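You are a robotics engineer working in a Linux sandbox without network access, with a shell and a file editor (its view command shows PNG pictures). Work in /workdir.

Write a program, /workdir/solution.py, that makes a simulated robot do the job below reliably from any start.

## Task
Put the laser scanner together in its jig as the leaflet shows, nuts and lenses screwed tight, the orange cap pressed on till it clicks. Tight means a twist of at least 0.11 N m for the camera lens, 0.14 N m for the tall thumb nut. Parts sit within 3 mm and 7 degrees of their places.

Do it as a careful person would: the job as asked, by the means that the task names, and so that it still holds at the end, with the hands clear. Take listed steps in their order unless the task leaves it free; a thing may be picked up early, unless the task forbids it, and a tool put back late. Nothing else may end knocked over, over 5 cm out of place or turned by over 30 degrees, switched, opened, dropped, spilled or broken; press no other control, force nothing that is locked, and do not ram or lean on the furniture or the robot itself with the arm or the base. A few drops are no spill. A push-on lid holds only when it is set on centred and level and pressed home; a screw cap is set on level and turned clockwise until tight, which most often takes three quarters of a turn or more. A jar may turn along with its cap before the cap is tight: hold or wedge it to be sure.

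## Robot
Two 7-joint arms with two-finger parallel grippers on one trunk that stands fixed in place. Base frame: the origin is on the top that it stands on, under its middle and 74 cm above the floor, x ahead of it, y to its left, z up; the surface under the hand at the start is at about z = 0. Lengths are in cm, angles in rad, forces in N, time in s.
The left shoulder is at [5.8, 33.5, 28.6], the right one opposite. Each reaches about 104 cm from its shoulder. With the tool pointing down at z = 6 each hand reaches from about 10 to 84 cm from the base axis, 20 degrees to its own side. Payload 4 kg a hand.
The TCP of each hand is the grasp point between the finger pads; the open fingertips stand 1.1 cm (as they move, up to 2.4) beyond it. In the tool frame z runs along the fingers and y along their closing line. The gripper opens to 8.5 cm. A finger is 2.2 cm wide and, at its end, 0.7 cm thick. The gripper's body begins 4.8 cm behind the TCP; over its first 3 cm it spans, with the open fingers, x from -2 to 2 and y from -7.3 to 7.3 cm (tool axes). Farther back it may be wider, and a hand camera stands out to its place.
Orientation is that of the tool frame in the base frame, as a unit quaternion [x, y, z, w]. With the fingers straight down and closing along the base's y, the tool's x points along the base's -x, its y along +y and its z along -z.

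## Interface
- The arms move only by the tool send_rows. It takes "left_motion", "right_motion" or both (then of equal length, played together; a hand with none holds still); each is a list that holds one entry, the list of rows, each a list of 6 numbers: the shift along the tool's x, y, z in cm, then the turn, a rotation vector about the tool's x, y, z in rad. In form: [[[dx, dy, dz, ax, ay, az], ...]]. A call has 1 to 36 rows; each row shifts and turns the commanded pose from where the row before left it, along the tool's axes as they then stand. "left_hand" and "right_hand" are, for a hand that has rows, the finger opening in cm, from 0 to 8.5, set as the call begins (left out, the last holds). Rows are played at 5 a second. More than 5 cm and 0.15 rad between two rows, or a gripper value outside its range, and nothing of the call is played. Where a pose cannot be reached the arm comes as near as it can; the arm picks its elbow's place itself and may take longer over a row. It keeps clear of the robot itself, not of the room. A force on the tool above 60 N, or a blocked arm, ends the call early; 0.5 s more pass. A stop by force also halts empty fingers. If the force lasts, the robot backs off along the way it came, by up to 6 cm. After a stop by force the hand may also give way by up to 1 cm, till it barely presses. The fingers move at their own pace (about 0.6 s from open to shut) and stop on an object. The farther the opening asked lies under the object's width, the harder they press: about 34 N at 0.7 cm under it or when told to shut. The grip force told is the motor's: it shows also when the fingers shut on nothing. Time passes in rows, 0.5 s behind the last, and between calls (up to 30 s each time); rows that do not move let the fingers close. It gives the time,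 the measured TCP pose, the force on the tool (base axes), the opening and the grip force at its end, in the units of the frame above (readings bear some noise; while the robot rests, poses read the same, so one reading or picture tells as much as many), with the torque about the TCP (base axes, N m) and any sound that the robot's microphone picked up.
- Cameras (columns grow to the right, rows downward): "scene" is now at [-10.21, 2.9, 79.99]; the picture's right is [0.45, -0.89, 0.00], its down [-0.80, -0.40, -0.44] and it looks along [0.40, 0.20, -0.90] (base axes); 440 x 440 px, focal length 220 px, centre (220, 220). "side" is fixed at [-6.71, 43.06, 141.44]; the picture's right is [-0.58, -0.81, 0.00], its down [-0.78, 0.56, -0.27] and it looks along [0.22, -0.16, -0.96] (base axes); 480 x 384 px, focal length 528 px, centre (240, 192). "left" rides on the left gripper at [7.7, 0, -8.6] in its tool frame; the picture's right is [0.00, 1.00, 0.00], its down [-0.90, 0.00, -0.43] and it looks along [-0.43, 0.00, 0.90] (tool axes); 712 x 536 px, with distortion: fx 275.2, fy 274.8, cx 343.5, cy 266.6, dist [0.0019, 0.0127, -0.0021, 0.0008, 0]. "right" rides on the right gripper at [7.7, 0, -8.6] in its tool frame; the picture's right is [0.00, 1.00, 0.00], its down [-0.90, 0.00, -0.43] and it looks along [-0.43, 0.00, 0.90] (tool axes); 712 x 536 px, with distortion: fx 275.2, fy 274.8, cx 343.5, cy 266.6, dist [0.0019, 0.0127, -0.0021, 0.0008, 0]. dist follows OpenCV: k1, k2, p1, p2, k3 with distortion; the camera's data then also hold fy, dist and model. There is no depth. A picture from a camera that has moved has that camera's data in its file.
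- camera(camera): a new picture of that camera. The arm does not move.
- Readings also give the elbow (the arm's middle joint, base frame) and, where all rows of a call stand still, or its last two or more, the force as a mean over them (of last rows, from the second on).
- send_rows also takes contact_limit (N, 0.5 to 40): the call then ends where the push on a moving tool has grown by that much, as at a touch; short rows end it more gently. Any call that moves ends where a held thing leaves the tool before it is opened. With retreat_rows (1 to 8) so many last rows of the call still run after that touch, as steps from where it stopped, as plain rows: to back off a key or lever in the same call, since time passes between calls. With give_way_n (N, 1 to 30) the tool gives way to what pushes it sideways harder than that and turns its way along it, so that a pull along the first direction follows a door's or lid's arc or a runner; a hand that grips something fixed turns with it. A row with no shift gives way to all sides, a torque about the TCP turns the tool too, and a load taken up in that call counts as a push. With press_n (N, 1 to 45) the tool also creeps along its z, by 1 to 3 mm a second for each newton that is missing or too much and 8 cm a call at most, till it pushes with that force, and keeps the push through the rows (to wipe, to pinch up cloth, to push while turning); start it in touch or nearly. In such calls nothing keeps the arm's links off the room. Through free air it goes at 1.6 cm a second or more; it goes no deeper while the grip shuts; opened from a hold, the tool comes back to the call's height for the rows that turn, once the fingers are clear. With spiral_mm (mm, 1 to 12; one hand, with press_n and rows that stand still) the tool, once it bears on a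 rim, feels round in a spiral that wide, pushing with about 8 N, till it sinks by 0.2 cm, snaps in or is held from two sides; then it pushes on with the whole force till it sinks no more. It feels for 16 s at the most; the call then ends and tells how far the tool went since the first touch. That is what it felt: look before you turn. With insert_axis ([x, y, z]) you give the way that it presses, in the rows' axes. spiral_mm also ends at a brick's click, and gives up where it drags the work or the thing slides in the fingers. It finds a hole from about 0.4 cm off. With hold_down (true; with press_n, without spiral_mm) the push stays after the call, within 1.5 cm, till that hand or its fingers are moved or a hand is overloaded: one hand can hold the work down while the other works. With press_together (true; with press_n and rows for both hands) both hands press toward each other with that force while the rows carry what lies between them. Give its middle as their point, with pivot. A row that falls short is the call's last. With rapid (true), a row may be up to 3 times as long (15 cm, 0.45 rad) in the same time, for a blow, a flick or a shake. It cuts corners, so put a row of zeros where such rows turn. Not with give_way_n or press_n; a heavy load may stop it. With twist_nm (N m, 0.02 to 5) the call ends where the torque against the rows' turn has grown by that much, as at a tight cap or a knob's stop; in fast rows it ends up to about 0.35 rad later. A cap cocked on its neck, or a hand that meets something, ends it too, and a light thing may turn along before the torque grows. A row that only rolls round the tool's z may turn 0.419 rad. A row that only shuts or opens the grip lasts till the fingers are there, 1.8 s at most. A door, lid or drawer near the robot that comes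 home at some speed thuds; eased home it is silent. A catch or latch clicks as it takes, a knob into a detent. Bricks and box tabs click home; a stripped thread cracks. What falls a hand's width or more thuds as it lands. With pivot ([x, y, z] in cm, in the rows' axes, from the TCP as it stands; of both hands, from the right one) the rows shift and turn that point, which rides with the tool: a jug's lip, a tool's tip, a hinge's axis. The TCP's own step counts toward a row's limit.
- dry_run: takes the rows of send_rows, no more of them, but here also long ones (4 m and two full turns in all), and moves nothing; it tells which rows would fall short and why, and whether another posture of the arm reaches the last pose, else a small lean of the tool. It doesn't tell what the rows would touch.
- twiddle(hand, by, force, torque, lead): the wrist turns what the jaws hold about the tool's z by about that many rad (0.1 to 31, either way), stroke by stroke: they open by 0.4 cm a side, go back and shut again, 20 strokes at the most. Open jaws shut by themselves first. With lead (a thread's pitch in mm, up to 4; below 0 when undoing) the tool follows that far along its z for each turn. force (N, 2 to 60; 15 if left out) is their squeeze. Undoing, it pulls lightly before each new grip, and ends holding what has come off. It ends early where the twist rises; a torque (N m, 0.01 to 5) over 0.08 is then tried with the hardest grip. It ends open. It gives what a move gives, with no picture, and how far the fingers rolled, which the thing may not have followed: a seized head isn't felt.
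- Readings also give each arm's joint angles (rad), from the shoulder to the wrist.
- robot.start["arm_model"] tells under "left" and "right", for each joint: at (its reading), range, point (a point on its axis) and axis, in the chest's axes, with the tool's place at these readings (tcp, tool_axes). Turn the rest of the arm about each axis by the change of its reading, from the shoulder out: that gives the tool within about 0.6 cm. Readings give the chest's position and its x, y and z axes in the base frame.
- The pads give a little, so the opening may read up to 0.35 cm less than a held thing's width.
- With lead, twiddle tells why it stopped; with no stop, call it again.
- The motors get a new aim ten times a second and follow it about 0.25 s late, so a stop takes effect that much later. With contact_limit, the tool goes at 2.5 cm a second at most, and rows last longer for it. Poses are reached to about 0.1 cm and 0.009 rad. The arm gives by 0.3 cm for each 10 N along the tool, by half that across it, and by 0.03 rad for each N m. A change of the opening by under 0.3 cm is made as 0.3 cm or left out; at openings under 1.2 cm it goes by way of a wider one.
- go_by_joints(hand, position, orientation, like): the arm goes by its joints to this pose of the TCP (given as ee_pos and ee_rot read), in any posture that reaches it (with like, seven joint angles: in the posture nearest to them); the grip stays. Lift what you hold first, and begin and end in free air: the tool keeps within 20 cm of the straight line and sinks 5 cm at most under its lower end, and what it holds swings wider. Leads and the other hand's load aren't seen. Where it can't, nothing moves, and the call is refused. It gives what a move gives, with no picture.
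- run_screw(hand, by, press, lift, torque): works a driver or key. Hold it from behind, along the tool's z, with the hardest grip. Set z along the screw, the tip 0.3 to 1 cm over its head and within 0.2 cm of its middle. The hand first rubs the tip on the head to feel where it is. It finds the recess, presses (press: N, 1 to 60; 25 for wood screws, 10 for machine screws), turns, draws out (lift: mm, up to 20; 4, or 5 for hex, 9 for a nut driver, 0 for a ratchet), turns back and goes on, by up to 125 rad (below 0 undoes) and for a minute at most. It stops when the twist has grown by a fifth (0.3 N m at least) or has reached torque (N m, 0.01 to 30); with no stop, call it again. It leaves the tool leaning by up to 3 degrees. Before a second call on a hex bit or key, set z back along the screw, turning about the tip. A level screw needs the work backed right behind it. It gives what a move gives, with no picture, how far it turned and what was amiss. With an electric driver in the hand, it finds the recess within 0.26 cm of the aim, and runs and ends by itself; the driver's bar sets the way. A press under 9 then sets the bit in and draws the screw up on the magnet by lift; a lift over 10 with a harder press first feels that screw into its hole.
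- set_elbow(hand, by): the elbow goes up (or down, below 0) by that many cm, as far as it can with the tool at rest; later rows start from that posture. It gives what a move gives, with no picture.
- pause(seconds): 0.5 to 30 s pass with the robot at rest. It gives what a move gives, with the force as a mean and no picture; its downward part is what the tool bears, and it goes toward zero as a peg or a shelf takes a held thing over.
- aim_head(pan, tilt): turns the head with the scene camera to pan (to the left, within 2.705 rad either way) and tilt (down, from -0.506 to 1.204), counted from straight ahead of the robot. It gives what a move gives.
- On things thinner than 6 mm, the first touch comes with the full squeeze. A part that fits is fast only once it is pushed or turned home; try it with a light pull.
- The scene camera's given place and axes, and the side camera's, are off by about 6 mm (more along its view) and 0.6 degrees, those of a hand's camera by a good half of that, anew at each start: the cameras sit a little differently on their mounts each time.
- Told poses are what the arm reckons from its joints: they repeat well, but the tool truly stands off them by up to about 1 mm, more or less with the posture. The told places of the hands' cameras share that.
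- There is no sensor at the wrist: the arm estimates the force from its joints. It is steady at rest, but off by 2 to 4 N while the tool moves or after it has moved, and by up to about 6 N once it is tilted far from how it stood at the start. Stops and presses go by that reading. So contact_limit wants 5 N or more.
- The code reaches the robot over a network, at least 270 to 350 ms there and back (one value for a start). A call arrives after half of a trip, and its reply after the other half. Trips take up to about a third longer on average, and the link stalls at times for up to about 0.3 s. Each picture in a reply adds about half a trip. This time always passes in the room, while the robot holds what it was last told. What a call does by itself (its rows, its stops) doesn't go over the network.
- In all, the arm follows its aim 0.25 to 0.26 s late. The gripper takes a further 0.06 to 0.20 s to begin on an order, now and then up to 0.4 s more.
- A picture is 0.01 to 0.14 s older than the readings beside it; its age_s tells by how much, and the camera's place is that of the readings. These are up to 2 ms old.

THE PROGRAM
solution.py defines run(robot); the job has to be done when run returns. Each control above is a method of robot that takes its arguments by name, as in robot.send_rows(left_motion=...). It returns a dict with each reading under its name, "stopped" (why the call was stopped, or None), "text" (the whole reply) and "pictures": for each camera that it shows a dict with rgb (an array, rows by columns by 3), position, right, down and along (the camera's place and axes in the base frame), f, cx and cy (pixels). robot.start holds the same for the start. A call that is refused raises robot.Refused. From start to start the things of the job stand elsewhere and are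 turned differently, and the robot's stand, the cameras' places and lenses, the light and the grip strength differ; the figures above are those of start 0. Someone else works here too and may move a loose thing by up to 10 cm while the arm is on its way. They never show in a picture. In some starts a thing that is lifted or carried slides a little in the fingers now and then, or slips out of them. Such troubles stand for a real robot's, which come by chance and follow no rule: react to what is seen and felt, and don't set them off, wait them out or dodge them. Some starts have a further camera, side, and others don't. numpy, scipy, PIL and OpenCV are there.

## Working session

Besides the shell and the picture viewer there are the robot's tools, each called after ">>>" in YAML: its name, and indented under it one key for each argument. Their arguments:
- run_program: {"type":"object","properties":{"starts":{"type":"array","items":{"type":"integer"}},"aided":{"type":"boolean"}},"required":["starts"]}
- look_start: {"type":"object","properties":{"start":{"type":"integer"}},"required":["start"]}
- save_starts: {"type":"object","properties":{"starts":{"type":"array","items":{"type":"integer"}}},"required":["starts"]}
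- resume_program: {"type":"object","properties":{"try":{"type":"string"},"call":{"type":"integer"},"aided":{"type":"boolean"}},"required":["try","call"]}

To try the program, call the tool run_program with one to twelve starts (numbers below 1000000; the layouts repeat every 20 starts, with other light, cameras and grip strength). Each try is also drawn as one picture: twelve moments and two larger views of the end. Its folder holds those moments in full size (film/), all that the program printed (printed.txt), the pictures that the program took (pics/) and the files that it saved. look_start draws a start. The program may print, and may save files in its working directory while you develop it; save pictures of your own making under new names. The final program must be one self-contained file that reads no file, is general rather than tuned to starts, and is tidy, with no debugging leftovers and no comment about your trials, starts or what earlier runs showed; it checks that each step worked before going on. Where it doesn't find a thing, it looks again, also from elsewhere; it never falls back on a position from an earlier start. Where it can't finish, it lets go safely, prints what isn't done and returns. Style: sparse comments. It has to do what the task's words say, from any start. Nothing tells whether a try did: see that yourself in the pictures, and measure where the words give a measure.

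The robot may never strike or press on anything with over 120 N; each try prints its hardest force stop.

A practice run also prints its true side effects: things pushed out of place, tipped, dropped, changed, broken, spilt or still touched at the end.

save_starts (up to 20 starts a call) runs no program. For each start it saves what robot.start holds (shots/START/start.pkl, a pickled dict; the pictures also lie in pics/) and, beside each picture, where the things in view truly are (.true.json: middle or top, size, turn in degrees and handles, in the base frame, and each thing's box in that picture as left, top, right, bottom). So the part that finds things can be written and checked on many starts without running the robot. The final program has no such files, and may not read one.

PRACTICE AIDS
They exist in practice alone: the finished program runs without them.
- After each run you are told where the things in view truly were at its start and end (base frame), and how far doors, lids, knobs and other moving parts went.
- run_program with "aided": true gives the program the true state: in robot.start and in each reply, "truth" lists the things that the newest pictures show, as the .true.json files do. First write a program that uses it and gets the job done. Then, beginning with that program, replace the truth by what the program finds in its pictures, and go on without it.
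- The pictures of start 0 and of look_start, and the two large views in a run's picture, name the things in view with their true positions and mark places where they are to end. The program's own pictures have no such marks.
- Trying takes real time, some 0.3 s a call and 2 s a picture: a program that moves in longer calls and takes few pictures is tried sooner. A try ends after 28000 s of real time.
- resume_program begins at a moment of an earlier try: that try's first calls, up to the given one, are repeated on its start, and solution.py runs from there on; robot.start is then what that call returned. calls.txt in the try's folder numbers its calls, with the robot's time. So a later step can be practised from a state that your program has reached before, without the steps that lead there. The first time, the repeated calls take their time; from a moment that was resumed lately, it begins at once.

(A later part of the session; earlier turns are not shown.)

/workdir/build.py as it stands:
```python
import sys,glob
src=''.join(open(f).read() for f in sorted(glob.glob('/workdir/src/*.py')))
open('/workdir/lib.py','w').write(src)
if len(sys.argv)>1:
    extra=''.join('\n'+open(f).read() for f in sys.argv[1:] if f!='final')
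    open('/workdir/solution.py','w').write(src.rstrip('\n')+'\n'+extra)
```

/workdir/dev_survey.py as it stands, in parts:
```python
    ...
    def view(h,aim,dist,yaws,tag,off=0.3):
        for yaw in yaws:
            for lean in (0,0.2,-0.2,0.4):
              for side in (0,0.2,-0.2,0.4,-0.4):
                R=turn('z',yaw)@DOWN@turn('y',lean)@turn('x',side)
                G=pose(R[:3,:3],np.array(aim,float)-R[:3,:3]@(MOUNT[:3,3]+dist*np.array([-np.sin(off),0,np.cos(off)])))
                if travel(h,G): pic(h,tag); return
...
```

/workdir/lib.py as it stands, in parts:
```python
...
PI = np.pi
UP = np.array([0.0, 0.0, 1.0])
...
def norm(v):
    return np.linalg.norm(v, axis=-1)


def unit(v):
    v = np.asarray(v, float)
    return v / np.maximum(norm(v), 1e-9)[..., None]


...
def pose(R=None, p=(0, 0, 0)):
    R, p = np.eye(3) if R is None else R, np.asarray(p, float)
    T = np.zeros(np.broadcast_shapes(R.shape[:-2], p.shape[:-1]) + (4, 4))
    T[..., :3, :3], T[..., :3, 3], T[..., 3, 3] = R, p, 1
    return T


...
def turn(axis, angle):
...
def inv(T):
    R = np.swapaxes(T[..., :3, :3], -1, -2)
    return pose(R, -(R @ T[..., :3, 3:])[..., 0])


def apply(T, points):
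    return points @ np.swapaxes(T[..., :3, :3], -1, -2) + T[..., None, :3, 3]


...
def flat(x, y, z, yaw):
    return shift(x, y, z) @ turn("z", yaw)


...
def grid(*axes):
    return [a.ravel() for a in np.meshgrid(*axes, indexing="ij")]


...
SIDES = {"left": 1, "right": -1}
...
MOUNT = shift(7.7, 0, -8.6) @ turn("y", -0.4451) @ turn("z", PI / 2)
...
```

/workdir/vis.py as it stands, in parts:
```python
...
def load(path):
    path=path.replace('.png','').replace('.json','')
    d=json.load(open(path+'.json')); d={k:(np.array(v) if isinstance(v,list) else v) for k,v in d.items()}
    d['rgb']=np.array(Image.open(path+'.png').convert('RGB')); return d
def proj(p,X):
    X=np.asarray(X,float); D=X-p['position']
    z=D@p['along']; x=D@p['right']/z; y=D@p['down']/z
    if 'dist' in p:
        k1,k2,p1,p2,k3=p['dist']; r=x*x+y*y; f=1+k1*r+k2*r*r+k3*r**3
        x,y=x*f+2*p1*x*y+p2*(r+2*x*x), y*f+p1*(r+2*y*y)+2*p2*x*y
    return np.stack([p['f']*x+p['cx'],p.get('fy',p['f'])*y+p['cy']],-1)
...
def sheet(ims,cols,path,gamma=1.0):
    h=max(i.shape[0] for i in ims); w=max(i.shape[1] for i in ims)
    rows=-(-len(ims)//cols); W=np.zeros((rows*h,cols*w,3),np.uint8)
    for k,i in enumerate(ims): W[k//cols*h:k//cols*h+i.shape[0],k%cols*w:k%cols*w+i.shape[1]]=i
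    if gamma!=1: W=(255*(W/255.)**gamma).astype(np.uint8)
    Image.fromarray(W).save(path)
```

```bash
cd /workdir; cat > src/c_shapes.py <<'EOF'
# ---------------------------------------------------------------- shapes

def box(colour, size_x, size_y, z0, z1, x=0.0, y=0.0, wall=0.0, corner=0.0):
    """An upright prism on a rounded rectangle; with a wall it is a frame or tube."""
    return colour, (x, y, (z0 + z1) / 2, size_x / 2, size_y / 2, (z1 - z0) / 2, corner, wall)


def rod(colour, diameter, z0, z1, x=0.0, y=0.0, wall=0.0):
    return box(colour, diameter, diameter, z0, z1, x, y, wall, diameter / 2)


def spot(colour, diameter, z, x=0.0, y=0.0):
    return rod(colour, diameter, z - 0.01, z + 0.01, x, y)


def outline(hx, hy, corner, spacing):
    """Points, outward normals and lengths along a rounded rectangle."""
    points, normals, lengths = [], [], []
    for k, (a, b) in enumerate([(hx, hy), (hy, hx)] * 2):
        R = turn("z", k * PI / 2)[:2, :2]
        for size, curved in ((2 * (b - corner), False), (corner * PI / 2, True)):
            if size < 0.01:
                continue
            n = int(size / spacing + 0.37) + 1
            s = (np.arange(n) + 0.5) / n
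            out = np.c_[np.cos(s * curved * PI / 2), np.sin(s * curved * PI / 2)]
            at = [a - corner, b - corner] + corner * out if curved else np.c_[a + 0 * s, size * (s - 0.5)]
            points.append(at @ R.T), normals.append(out @ R.T), lengths.append(np.full(n, size / n))
    return np.concatenate(points), np.concatenate(normals), np.concatenate(lengths)


def column(xy, z):
    return np.c_[xy, np.broadcast_to(z, len(xy))]


def sphere(n):
    z = 1 - (2 * np.arange(n) + 1) / n
    angle = np.arange(n) * 2.39996
    return np.c_[np.sqrt(1 - z * z) * np.cos(angle), np.sqrt(1 - z * z) * np.sin(angle), z]


class Shape:
    """A union of prisms, given from its foot up. Its origin is at half its height."""

    def __init__(self, height, prisms, spacing=0.25):
        self.height, self.spacing = height, spacing
        self.colours = [colour for colour, _ in prisms]
        self.prisms = np.array([numbers for _, numbers in prisms]) - np.eye(8)[2] * height / 2
        self.low = (self.prisms[:, :3] - self.prisms[:, 3:6]).min(0)
        self.high = (self.prisms[:, :3] + self.prisms[:, 3:6]).max(0)
        self.radius = norm(np.maximum(self.high, -self.low))
        self.rims, self.barrels = self._edges()

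    def distance(self, points):
        P = self.prisms.astype(np.float32)
        x, y, z = (np.abs(np.float32(points[..., None, k]) - P[:, k]) - P[:, 3 + k] for k in range(3))
        x, y = x + P[:, 6], y + P[:, 6]
        side = np.hypot(np.maximum(x, 0), np.maximum(y, 0)) + np.minimum(np.maximum(x, y), 0) - P[:, 6]
        side = np.where(P[:, 7] > 0, np.abs(side + P[:, 7] / 2) - P[:, 7] / 2, side)
        return (np.hypot(np.maximum(side, 0), np.maximum(z, 0)) + np.minimum(np.maximum(side, z), 0)).min(-1)

    def blocks(self, points, directions):
        """Whether rays from these points run into the shape."""
        along, hit = np.full(points.shape[:-1], 0.06), False
        for k in range(14):
            distance = self.distance(points + along[..., None] * directions)
            hit = hit | (distance < -0.008)
            along = along + np.maximum(distance + 0.03, 0.04 + 0.025 * k)
        return hit

    def _walls(self, spacing):
        for index, (x, y, z, hx, hy, hz, corner, wall) in enumerate(self.prisms):
            for inset in {0.0, wall}:
                size = hx - inset, hy - inset, max(corner - inset, 0)
                yield index, np.array([x, y]), z, hz, size, -1 if inset else 1, outline(*size, spacing)

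    def _edges(self):
        """Points with tangents on the fixed edges, and the round walls whose edges depend on the view."""
        rims, barrels = [], []
        for _, middle, z, hz, (hx, hy, corner), sign, (at, out, _) in self._walls(self.spacing):
            for level in (z + hz, z - hz) if hz > 0.02 else (z,):
                rims.append(np.c_[column(middle + at, level), column(out[:, ::-1] * [-1, 1], 0)])
            n = int(2 * hz / self.spacing + 0.37)
            for level in z + hz * ((2 * np.arange(n) + 1) / max(n, 1) - 1):
                if corner == 0:
                    corners = middle + np.transpose(grid([-hx, hx], [-hy, hy]))
                    rims.append(np.c_[column(corners, level), np.tile(UP, (4, 1))])
                elif corner > hx - 0.01 and sign > 0:
                    barrels.append([*middle, level, hx])
        rims = np.concatenate(rims)
        return rims[self.distance(rims[:, :3]) > -0.02], np.array(barrels).reshape(-1, 4)

    def edges(self, eye):
        """Edge points and tangents for an eye in the shape's frame, hidden ones included."""
        towards = eye[:2] - self.barrels[:, :2]
        angle = np.arctan2(towards[:, 1], towards[:, 0])
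        spread = np.arccos(np.minimum(self.barrels[:, 3] / norm(towards), 1))
        found = [self.rims]
        for a in (angle + spread, angle - spread):
            at = self.barrels[:, :3] + self.barrels[:, 3:] * np.c_[np.cos(a), np.sin(a), 0 * a]
            found.append(np.c_[at, np.tile(UP, (len(a), 1))])
        return np.concatenate(found)

    def surface(self, spacing):
        """Rows of point, normal, area and prism number that cover the outside."""
        rows = []
        for index, middle, z, hz, (hx, hy, corner), sign, (at, out, lengths) in self._walls(spacing):
            n = int(2 * hz / spacing) + 1
            for level in z + hz * ((2 * np.arange(n) + 1) / n - 1) if hz > 0.02 else ():
                rows.append(np.c_[column(middle + at, level), column(sign * out, 0), column(lengths * 2 * hz / n, index)])
            if sign > 0:
                depth = self.prisms[index, 7] or min(hx, hy)
                n = int(depth / spacing) + 1
                for inset in (np.arange(n) + 0.5) * depth / n:
                    at, out, lengths = outline(hx - inset, hy - inset, max(corner - inset, 0), spacing)
                    for up in (1, -1):
                        rows.append(np.c_[column(middle + at, z + up * hz), column(0 * out, up), column(lengths * depth / n, index)])
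        rows = np.concatenate(rows)
        return rows[self.distance(rows[:, :3] + 0.005 * rows[:, 3:6]) > 0]


def fingertip(width):
    """How far the fingertips stand beyond the TCP."""
    return np.interp(width, [0, 1.5, 3, 4.5, 5.85, 7.2, 8.5], [2.4, 2.42, 2.36, 2.19, 1.92, 1.56, 1.09])


def gripper_pieces(width):
    """The gripper as convex slabs in the tool frame: (x from, x to, outline in y and z)."""
    h, t = width / 2, fingertip(width)
    knuckle = np.interp(width, [0, 3, 8.5], [-6.0, -6.6, -8.5])
    finger = [(-1.1, 1.1, [(h, t), (h + 0.72, t), (h + 0.72, t - 3.8), (h, t - 3.8)]),
              (-0.8, 0.8, [(h + 0.7, t - 0.7), (h + 1.35, t - 0.8), (h + 1.45, t - 3.8), (h + 0.7, t - 3.8)]),
              (-1.4, 1.4, [(h + 0.1, t - 3.75), (h + 3.1, t - 3.9), (6.9, knuckle), (3, -9), (1, -6)]),
              (-1.95, 1.95, [(h + 0.1, t - 4.2), (h + 1.2, t - 3.8), (h + 1.5, t - 4.8), (2, -8), (0.7, -7)])]
    mirrored = [(a, b, [(-y, z) for y, z in corners]) for a, b, corners in finger]
    body = [(-1.95, 1.95, 3.8, -4.7, -10), (-3.8, 3.8, 3.8, -9.4, -20), (-5.6, -3.2, 1.6, -7.8, -11.8),
            (6.4, 9.8, 1.7, -8.0, -11.8), (3.5, 8.1, 4.6, -13.6, -16)]
    return finger + mirrored + [(a, b, [(y, z0), (y, z1), (-y, z1), (-y, z0)]) for a, b, y, z0, z1 in body]


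EOF
cat > src/e_vision.py <<'EOF'
# ---------------------------------------------------------------- pictures

def lookup(image, u, v, mode=cv2.INTER_LINEAR):
    return cv2.remap(image, np.float32(u), np.float32(v), mode)


class View:
    """A picture without distortion. Its camera is at carrier @ mount; calibration refines mount in place."""

    def __init__(self, picture, mount=None, width=None):
        self.f = np.array([picture["f"], picture.get("fy", picture["f"])])
        self.centre = np.array([picture["cx"], picture["cy"]])
        self.rgb = np.ascontiguousarray(picture["rgb"])
        if picture.get("dist") is not None:
            K = np.r_[np.c_[np.diag(self.f), self.centre], [UP]]
            self.rgb = cv2.undistort(self.rgb, K, np.asarray(picture["dist"], float))
        axes = Rotation.from_matrix(np.transpose([picture[k] for k in ("right", "down", "along")])).as_matrix()
        self.mount = np.eye(4) if mount is None else mount
        self.carrier = pose(axes, picture["position"]) @ (np.eye(4) if mount is None else inv(MOUNT))
        self.clear = np.zeros(self.rgb.shape[:2], np.uint8)
        self.clear[8:-8, 12:-12] = 1
        if width is not None:
            for x0, x1, corners in gripper_pieces(width)[:9]:
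                points = np.array([(x, y, z) for x in (x0, x1) for y, z in corners])
                hull = cv2.convexHull(np.int32(np.round(self.pixels(apply(inv(self.mount), points)))))
                cv2.fillConvexPoly(self.clear, hull, 0)
            self.clear = cv2.erode(self.clear, np.ones((9, 9), np.uint8))

    @property
    def camera(self):
        return self.carrier @ self.mount

    def pixels(self, seen):
        return seen[..., :2] / np.maximum(seen[..., 2:], 0.5) * self.f + self.centre

    def project(self, points):
        return self.pixels(apply(inv(self.camera), points))

    def shows(self, uv):
        u, v = np.moveaxis(np.clip(uv + 0.5, 0, np.array(self.clear.shape[::-1]) - 1).astype(int), -1, 0)
        return self.clear[v, u] > 0

    def rays(self, uv):
        return unit(column((uv - self.centre) / self.f, 1.0)) @ self.camera[:3, :3].T


class EdgeMatch:
    """The steps in colour found across the visible edges of a shape in one view."""

    def __init__(self, view, shape, T, reach, others=()):
        self.view, self.shape = view, shape
        seen = inv(view.camera) @ T
        self.eye = inv(seen)[:3, 3]
        edges = shape.edges(self.eye)
        uv = view.pixels(apply(seen, edges[:, :3]))
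        tangent = view.pixels(apply(seen, edges[:, :3] + 0.01 * edges[:, 3:])) - uv
        index = np.flatnonzero(view.shows(uv))
        for other, U in [(shape, T), *others]:
            points = apply(inv(U) @ T, edges[index, :3])
            index = index[~other.blocks(points, unit((inv(U) @ view.camera)[:3, 3] - points))]
        self.index, self.points, self.uv = index, edges[index, :3], uv[index]
        along = unit(tangent[index])
        self.normal = along[:, ::-1] * [-1, 1]
        self.scale = view.f[0] / np.maximum(apply(seen, self.points)[:, 2], 1)
        self.length = np.minimum(norm(tangent[index]) * 100 * shape.spacing / 3, 1)
        self.offsets = self.strengths = np.zeros((len(index), 1))
        if len(index):
            n = int(2 * reach * np.median(self.scale)) + 7
            at = self.uv[:, None] + np.arange(-n, n + 1)[:, None] * 0.5 * self.normal[:, None]
            colours = sum(np.float32(lookup(view.rgb, *np.moveaxis(at + k * along[:, None], -1, 0))) for k in (-1.2, 0, 1.2))
            colours = np.sqrt(colours / 3 + 12)
            step = norm(colours[:, 4:] + colours[:, 3:-1] - colours[:, 1:-3] - colours[:, :-4]) / 2
            a, b, c = step[:, :-2], step[:, 1:-1], step[:, 2:]
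            peak = (b >= a) & (b > c) & view.shows(at[:, 3:-3])
            self.offsets = 0.5 * (np.arange(3 - n, n - 2) + peak * 0.5 * (a - c) / np.minimum(a - 2 * b + c, -1e-6))
            self.strengths = peak * b * b / (b * b + 0.25)

    def moved(self, seen, points=None):
        """How many pixels the edges lie across from where they were matched."""
        uv = self.view.pixels(apply(seen, self.points if points is None else points))
        return np.sum((uv - self.uv) * self.normal, -1)

    def targets(self, now, tolerance):
        """For each edge point the likeliest step, and its weight."""
        sigma = np.maximum(tolerance * self.scale, 0.7)[:, None]
        weights = self.strengths * np.exp(-0.5 * ((self.offsets - now[:, None]) / sigma) ** 2)
        best = np.arange(len(now)), weights.argmax(1)
        return self.offsets[best], weights[best] * self.length


def solve_edges(matches, seen, prior, reach):
    """Find the parameters x at which poses seen(x), one for each match, put the edges on their steps.

    prior(x) gives further residuals, in units of their standard deviations.
    """
    x = np.zeros(prior.size)
    probes = np.r_[[x], 1e-3 * np.eye(len(x))]
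    for tolerance in np.geomspace(reach / 1.5, 0.03, 6):
        poses, extra = seen(x + probes), prior(x + probes)
        slope = (extra[1:] - extra[0]) * 1e3
        H, g = slope @ slope.T, -slope @ extra[0]
        for match, T in zip(matches, poses):
            now = match.moved(T)
            target, weight = match.targets(now[0], tolerance)
            J = (now[1:] - now[0]) * 1e3
            H, g = H + J * weight @ J.T, g + J * weight @ (target - now[0])
        x = x + np.linalg.solve(H + 1e-6 * np.eye(len(x)), g)
    return x


EOF
cat > data.py <<'EOF'
import glob,json,pickle,os
import numpy as np
from PIL import Image
import lib
from lib import *
import vis
np.set_printoptions(precision=2,suppress=True,linewidth=170)
NAMES={'assembly jig':'jig','back shell':'shell','flat battery':'battery','circuit card':'card','front cover':'cover','laser module':'laser','camera module':'camera','lamp ring':'ring','camera lens':'lens','tall thumb nut':'nut','laser window cap':'cap','optics parts board':'optics board','casing parts board':'casing board','laser scanner leaflet':'leaflet'}
def dataset(s,mounts=None):
    d=[x for x in glob.glob(f'/workdir/runs/00[789]_start{s}')][0]
    D=pickle.load(open(d+'/shots.pkl','rb'))
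    fs=[f for f in sorted(glob.glob(d+'/pics/*.png')) if '/000_' not in f]
    assert len(fs)==len(D['shots'])
    if mounts is None:
        f=f'/workdir/cache/mount{s}.pkl'
        mounts=pickle.load(open(f,'rb')) if os.path.exists(f) else {h:MOUNT.copy() for h in SIDES}
    V=[]
    for f,sh in zip(fs,D['shots']):
        v=View(vis.load(f),mounts[sh['side']],8.5); v.side=sh['side']; v.tag=sh['tag']; v.shot=sh; V.append(v)
    T={}
    for tr in [D['truth']]+[sh['truth'] for sh in D['shots']]:
        for t in tr:
            k=NAMES[t['name']]; L=T.setdefault(k,[])
            if not any(norm(np.array(u['centre'])-t['centre'])<1 for u in L): L.append(t)
    return V,T,mounts,D['table']
def overlay(v,items,X,half,size=400,gamma=0.8,dots=True):
    uv=v.project(np.array([X],float))[0]; h=half*v.f[0]/apply(inv(v.camera),np.array([X],float))[0,2]; k=size/2/h
    M=np.array([[1/k,0,uv[0]-h],[0,1/k,uv[1]-h]])
    im=cv2.warpAffine(v.rgb,M,(size,size),flags=cv2.INTER_CUBIC|cv2.WARP_INVERSE_MAP)
    im=(255*(im/255.)**gamma).astype(np.uint8)
    for sh,T in items:
        m=EdgeMatch(v,sh,T,0.1)
        for p in (m.uv-uv+h)*k: cv2.circle(im,tuple(np.int32(np.round(p*16))),12,(255,0,255),-1,cv2.LINE_AA,4)
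    return im
def topview(v,T,z,hx,hy,res=0.04,g=1.0):
    U,W=np.meshgrid(np.arange(-hx,hx,res),np.arange(hy,-hy,-res))
    uv=v.project(apply(T,np.stack([U,W,0*U+z],-1)))
    im=(255*(lookup(v.rgb,uv[...,0],uv[...,1],cv2.INTER_CUBIC)/255.)**0.7).astype(np.uint8)
    for x in np.arange(-int(hx),hx,g):
        for y in np.arange(-int(hy),hy,g): cv2.circle(im,(int(round((x+hx)/res)),int(round((hy-y)/res))),2 if x==0 or y==0 else 1,(255,0,0),-1)
    return im
class Prior:
    def __init__(s,sig): s.sig=np.array(sig,float); s.size=len(sig)
    def __call__(s,x): return x/s.sig
EOF
cat > t2.py <<'EOF'
from data import *
os.makedirs('cache',exist_ok=True)
def jig(p):
    zp,zt,x0,x1,y0,y1,e0,e1,ey,sy=p
    g=[box('yellow',x1-x0,y1-y0,zp,zt,a*(x0+x1)/2,b*(y0+y1)/2) for a in(1,-1) for b in(1,-1)]
    return Shape(2.4,[box('jig',25,11,0,zp,corner=0.6),*g,box('yellow',e1-e0,2*ey,zp,zt,(e0+e1)/2),*[box('yellow',e1-e0,ey-sy,zp,zt,-(e0+e1)/2,b*(ey+sy)/2) for b in(1,-1)]],0.3)
P=[1.2,2.4,5.9,8.9,2.97,3.8,10.05,10.9,2.3,0.9]
if __name__=='__main__':
  S=jig(P)
  V,T,M,_=dataset(18)
  t=T['jig'][0]; J=flat(*t['centre'],np.radians(t['yaw']))
  vs=[v for v in V if v.tag=='jig']
  ims=[topview(v,J,0,13.5,6.5) for v in vs[:2]]+[overlay(v,[(S,J)],apply(J,np.array([[x,0,0.]]))[0],6,335) for v in vs[:2] for x in(-9,9)]
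  vis.sheet([np.hstack(ims[:2]),np.hstack(ims[2:])],1,'v/a.png')
EOF
python3 build.py; python3 t2.py
```

```text
(no output)
```

View /workdir/v/a.png

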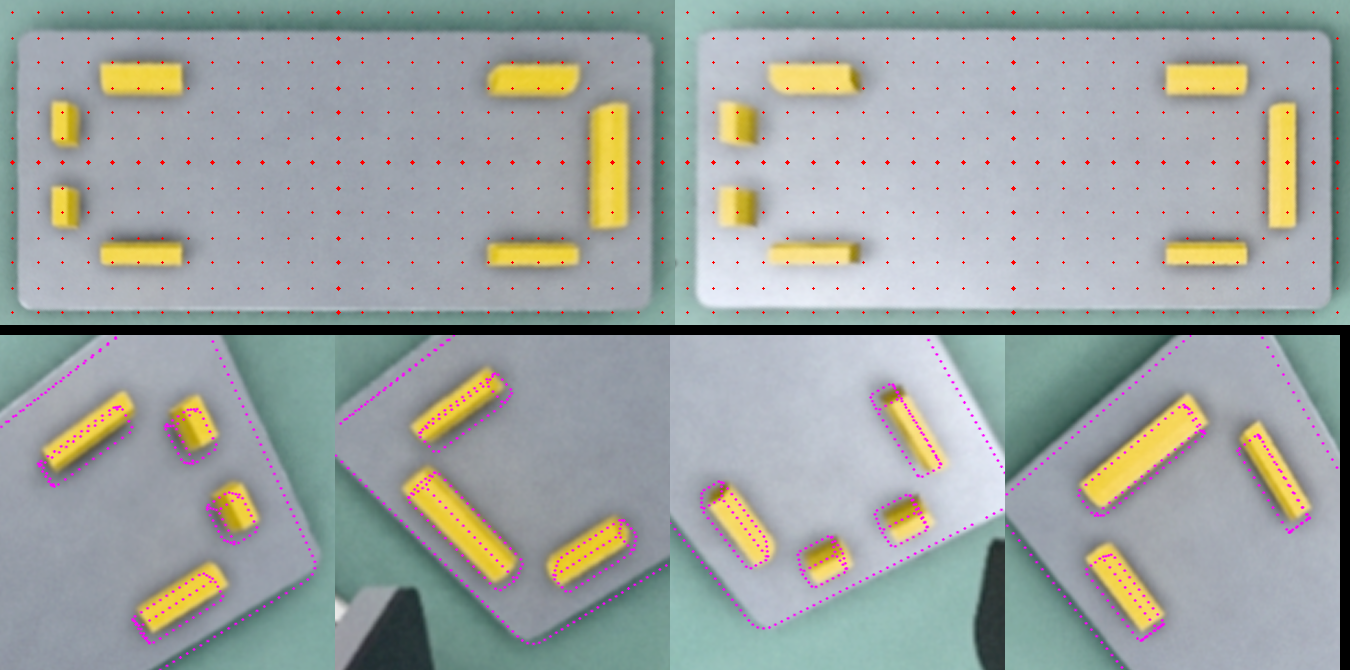

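```bash
cd /workdir && ls && wc -l src/* *.py
```

```text
__pycache__
all_truth.txt
base.py
build.py
cache
data.py
dev_survey.py
kin0.py
lib.py
pics
runs
shots
solution.py
src
start0
t1.py
t2.py
v
vis.py
  105 src/a_geometry.py
   75 src/b_arm.py
  140 src/c_shapes.py
  110 src/e_vision.py
   45 base.py
    6 build.py
   44 data.py
   73 dev_survey.py
   32 kin0.py
  430 lib.py
  252 solution.py
   23 t1.py
   14 t2.py
   28 vis.py
 1377 total
```

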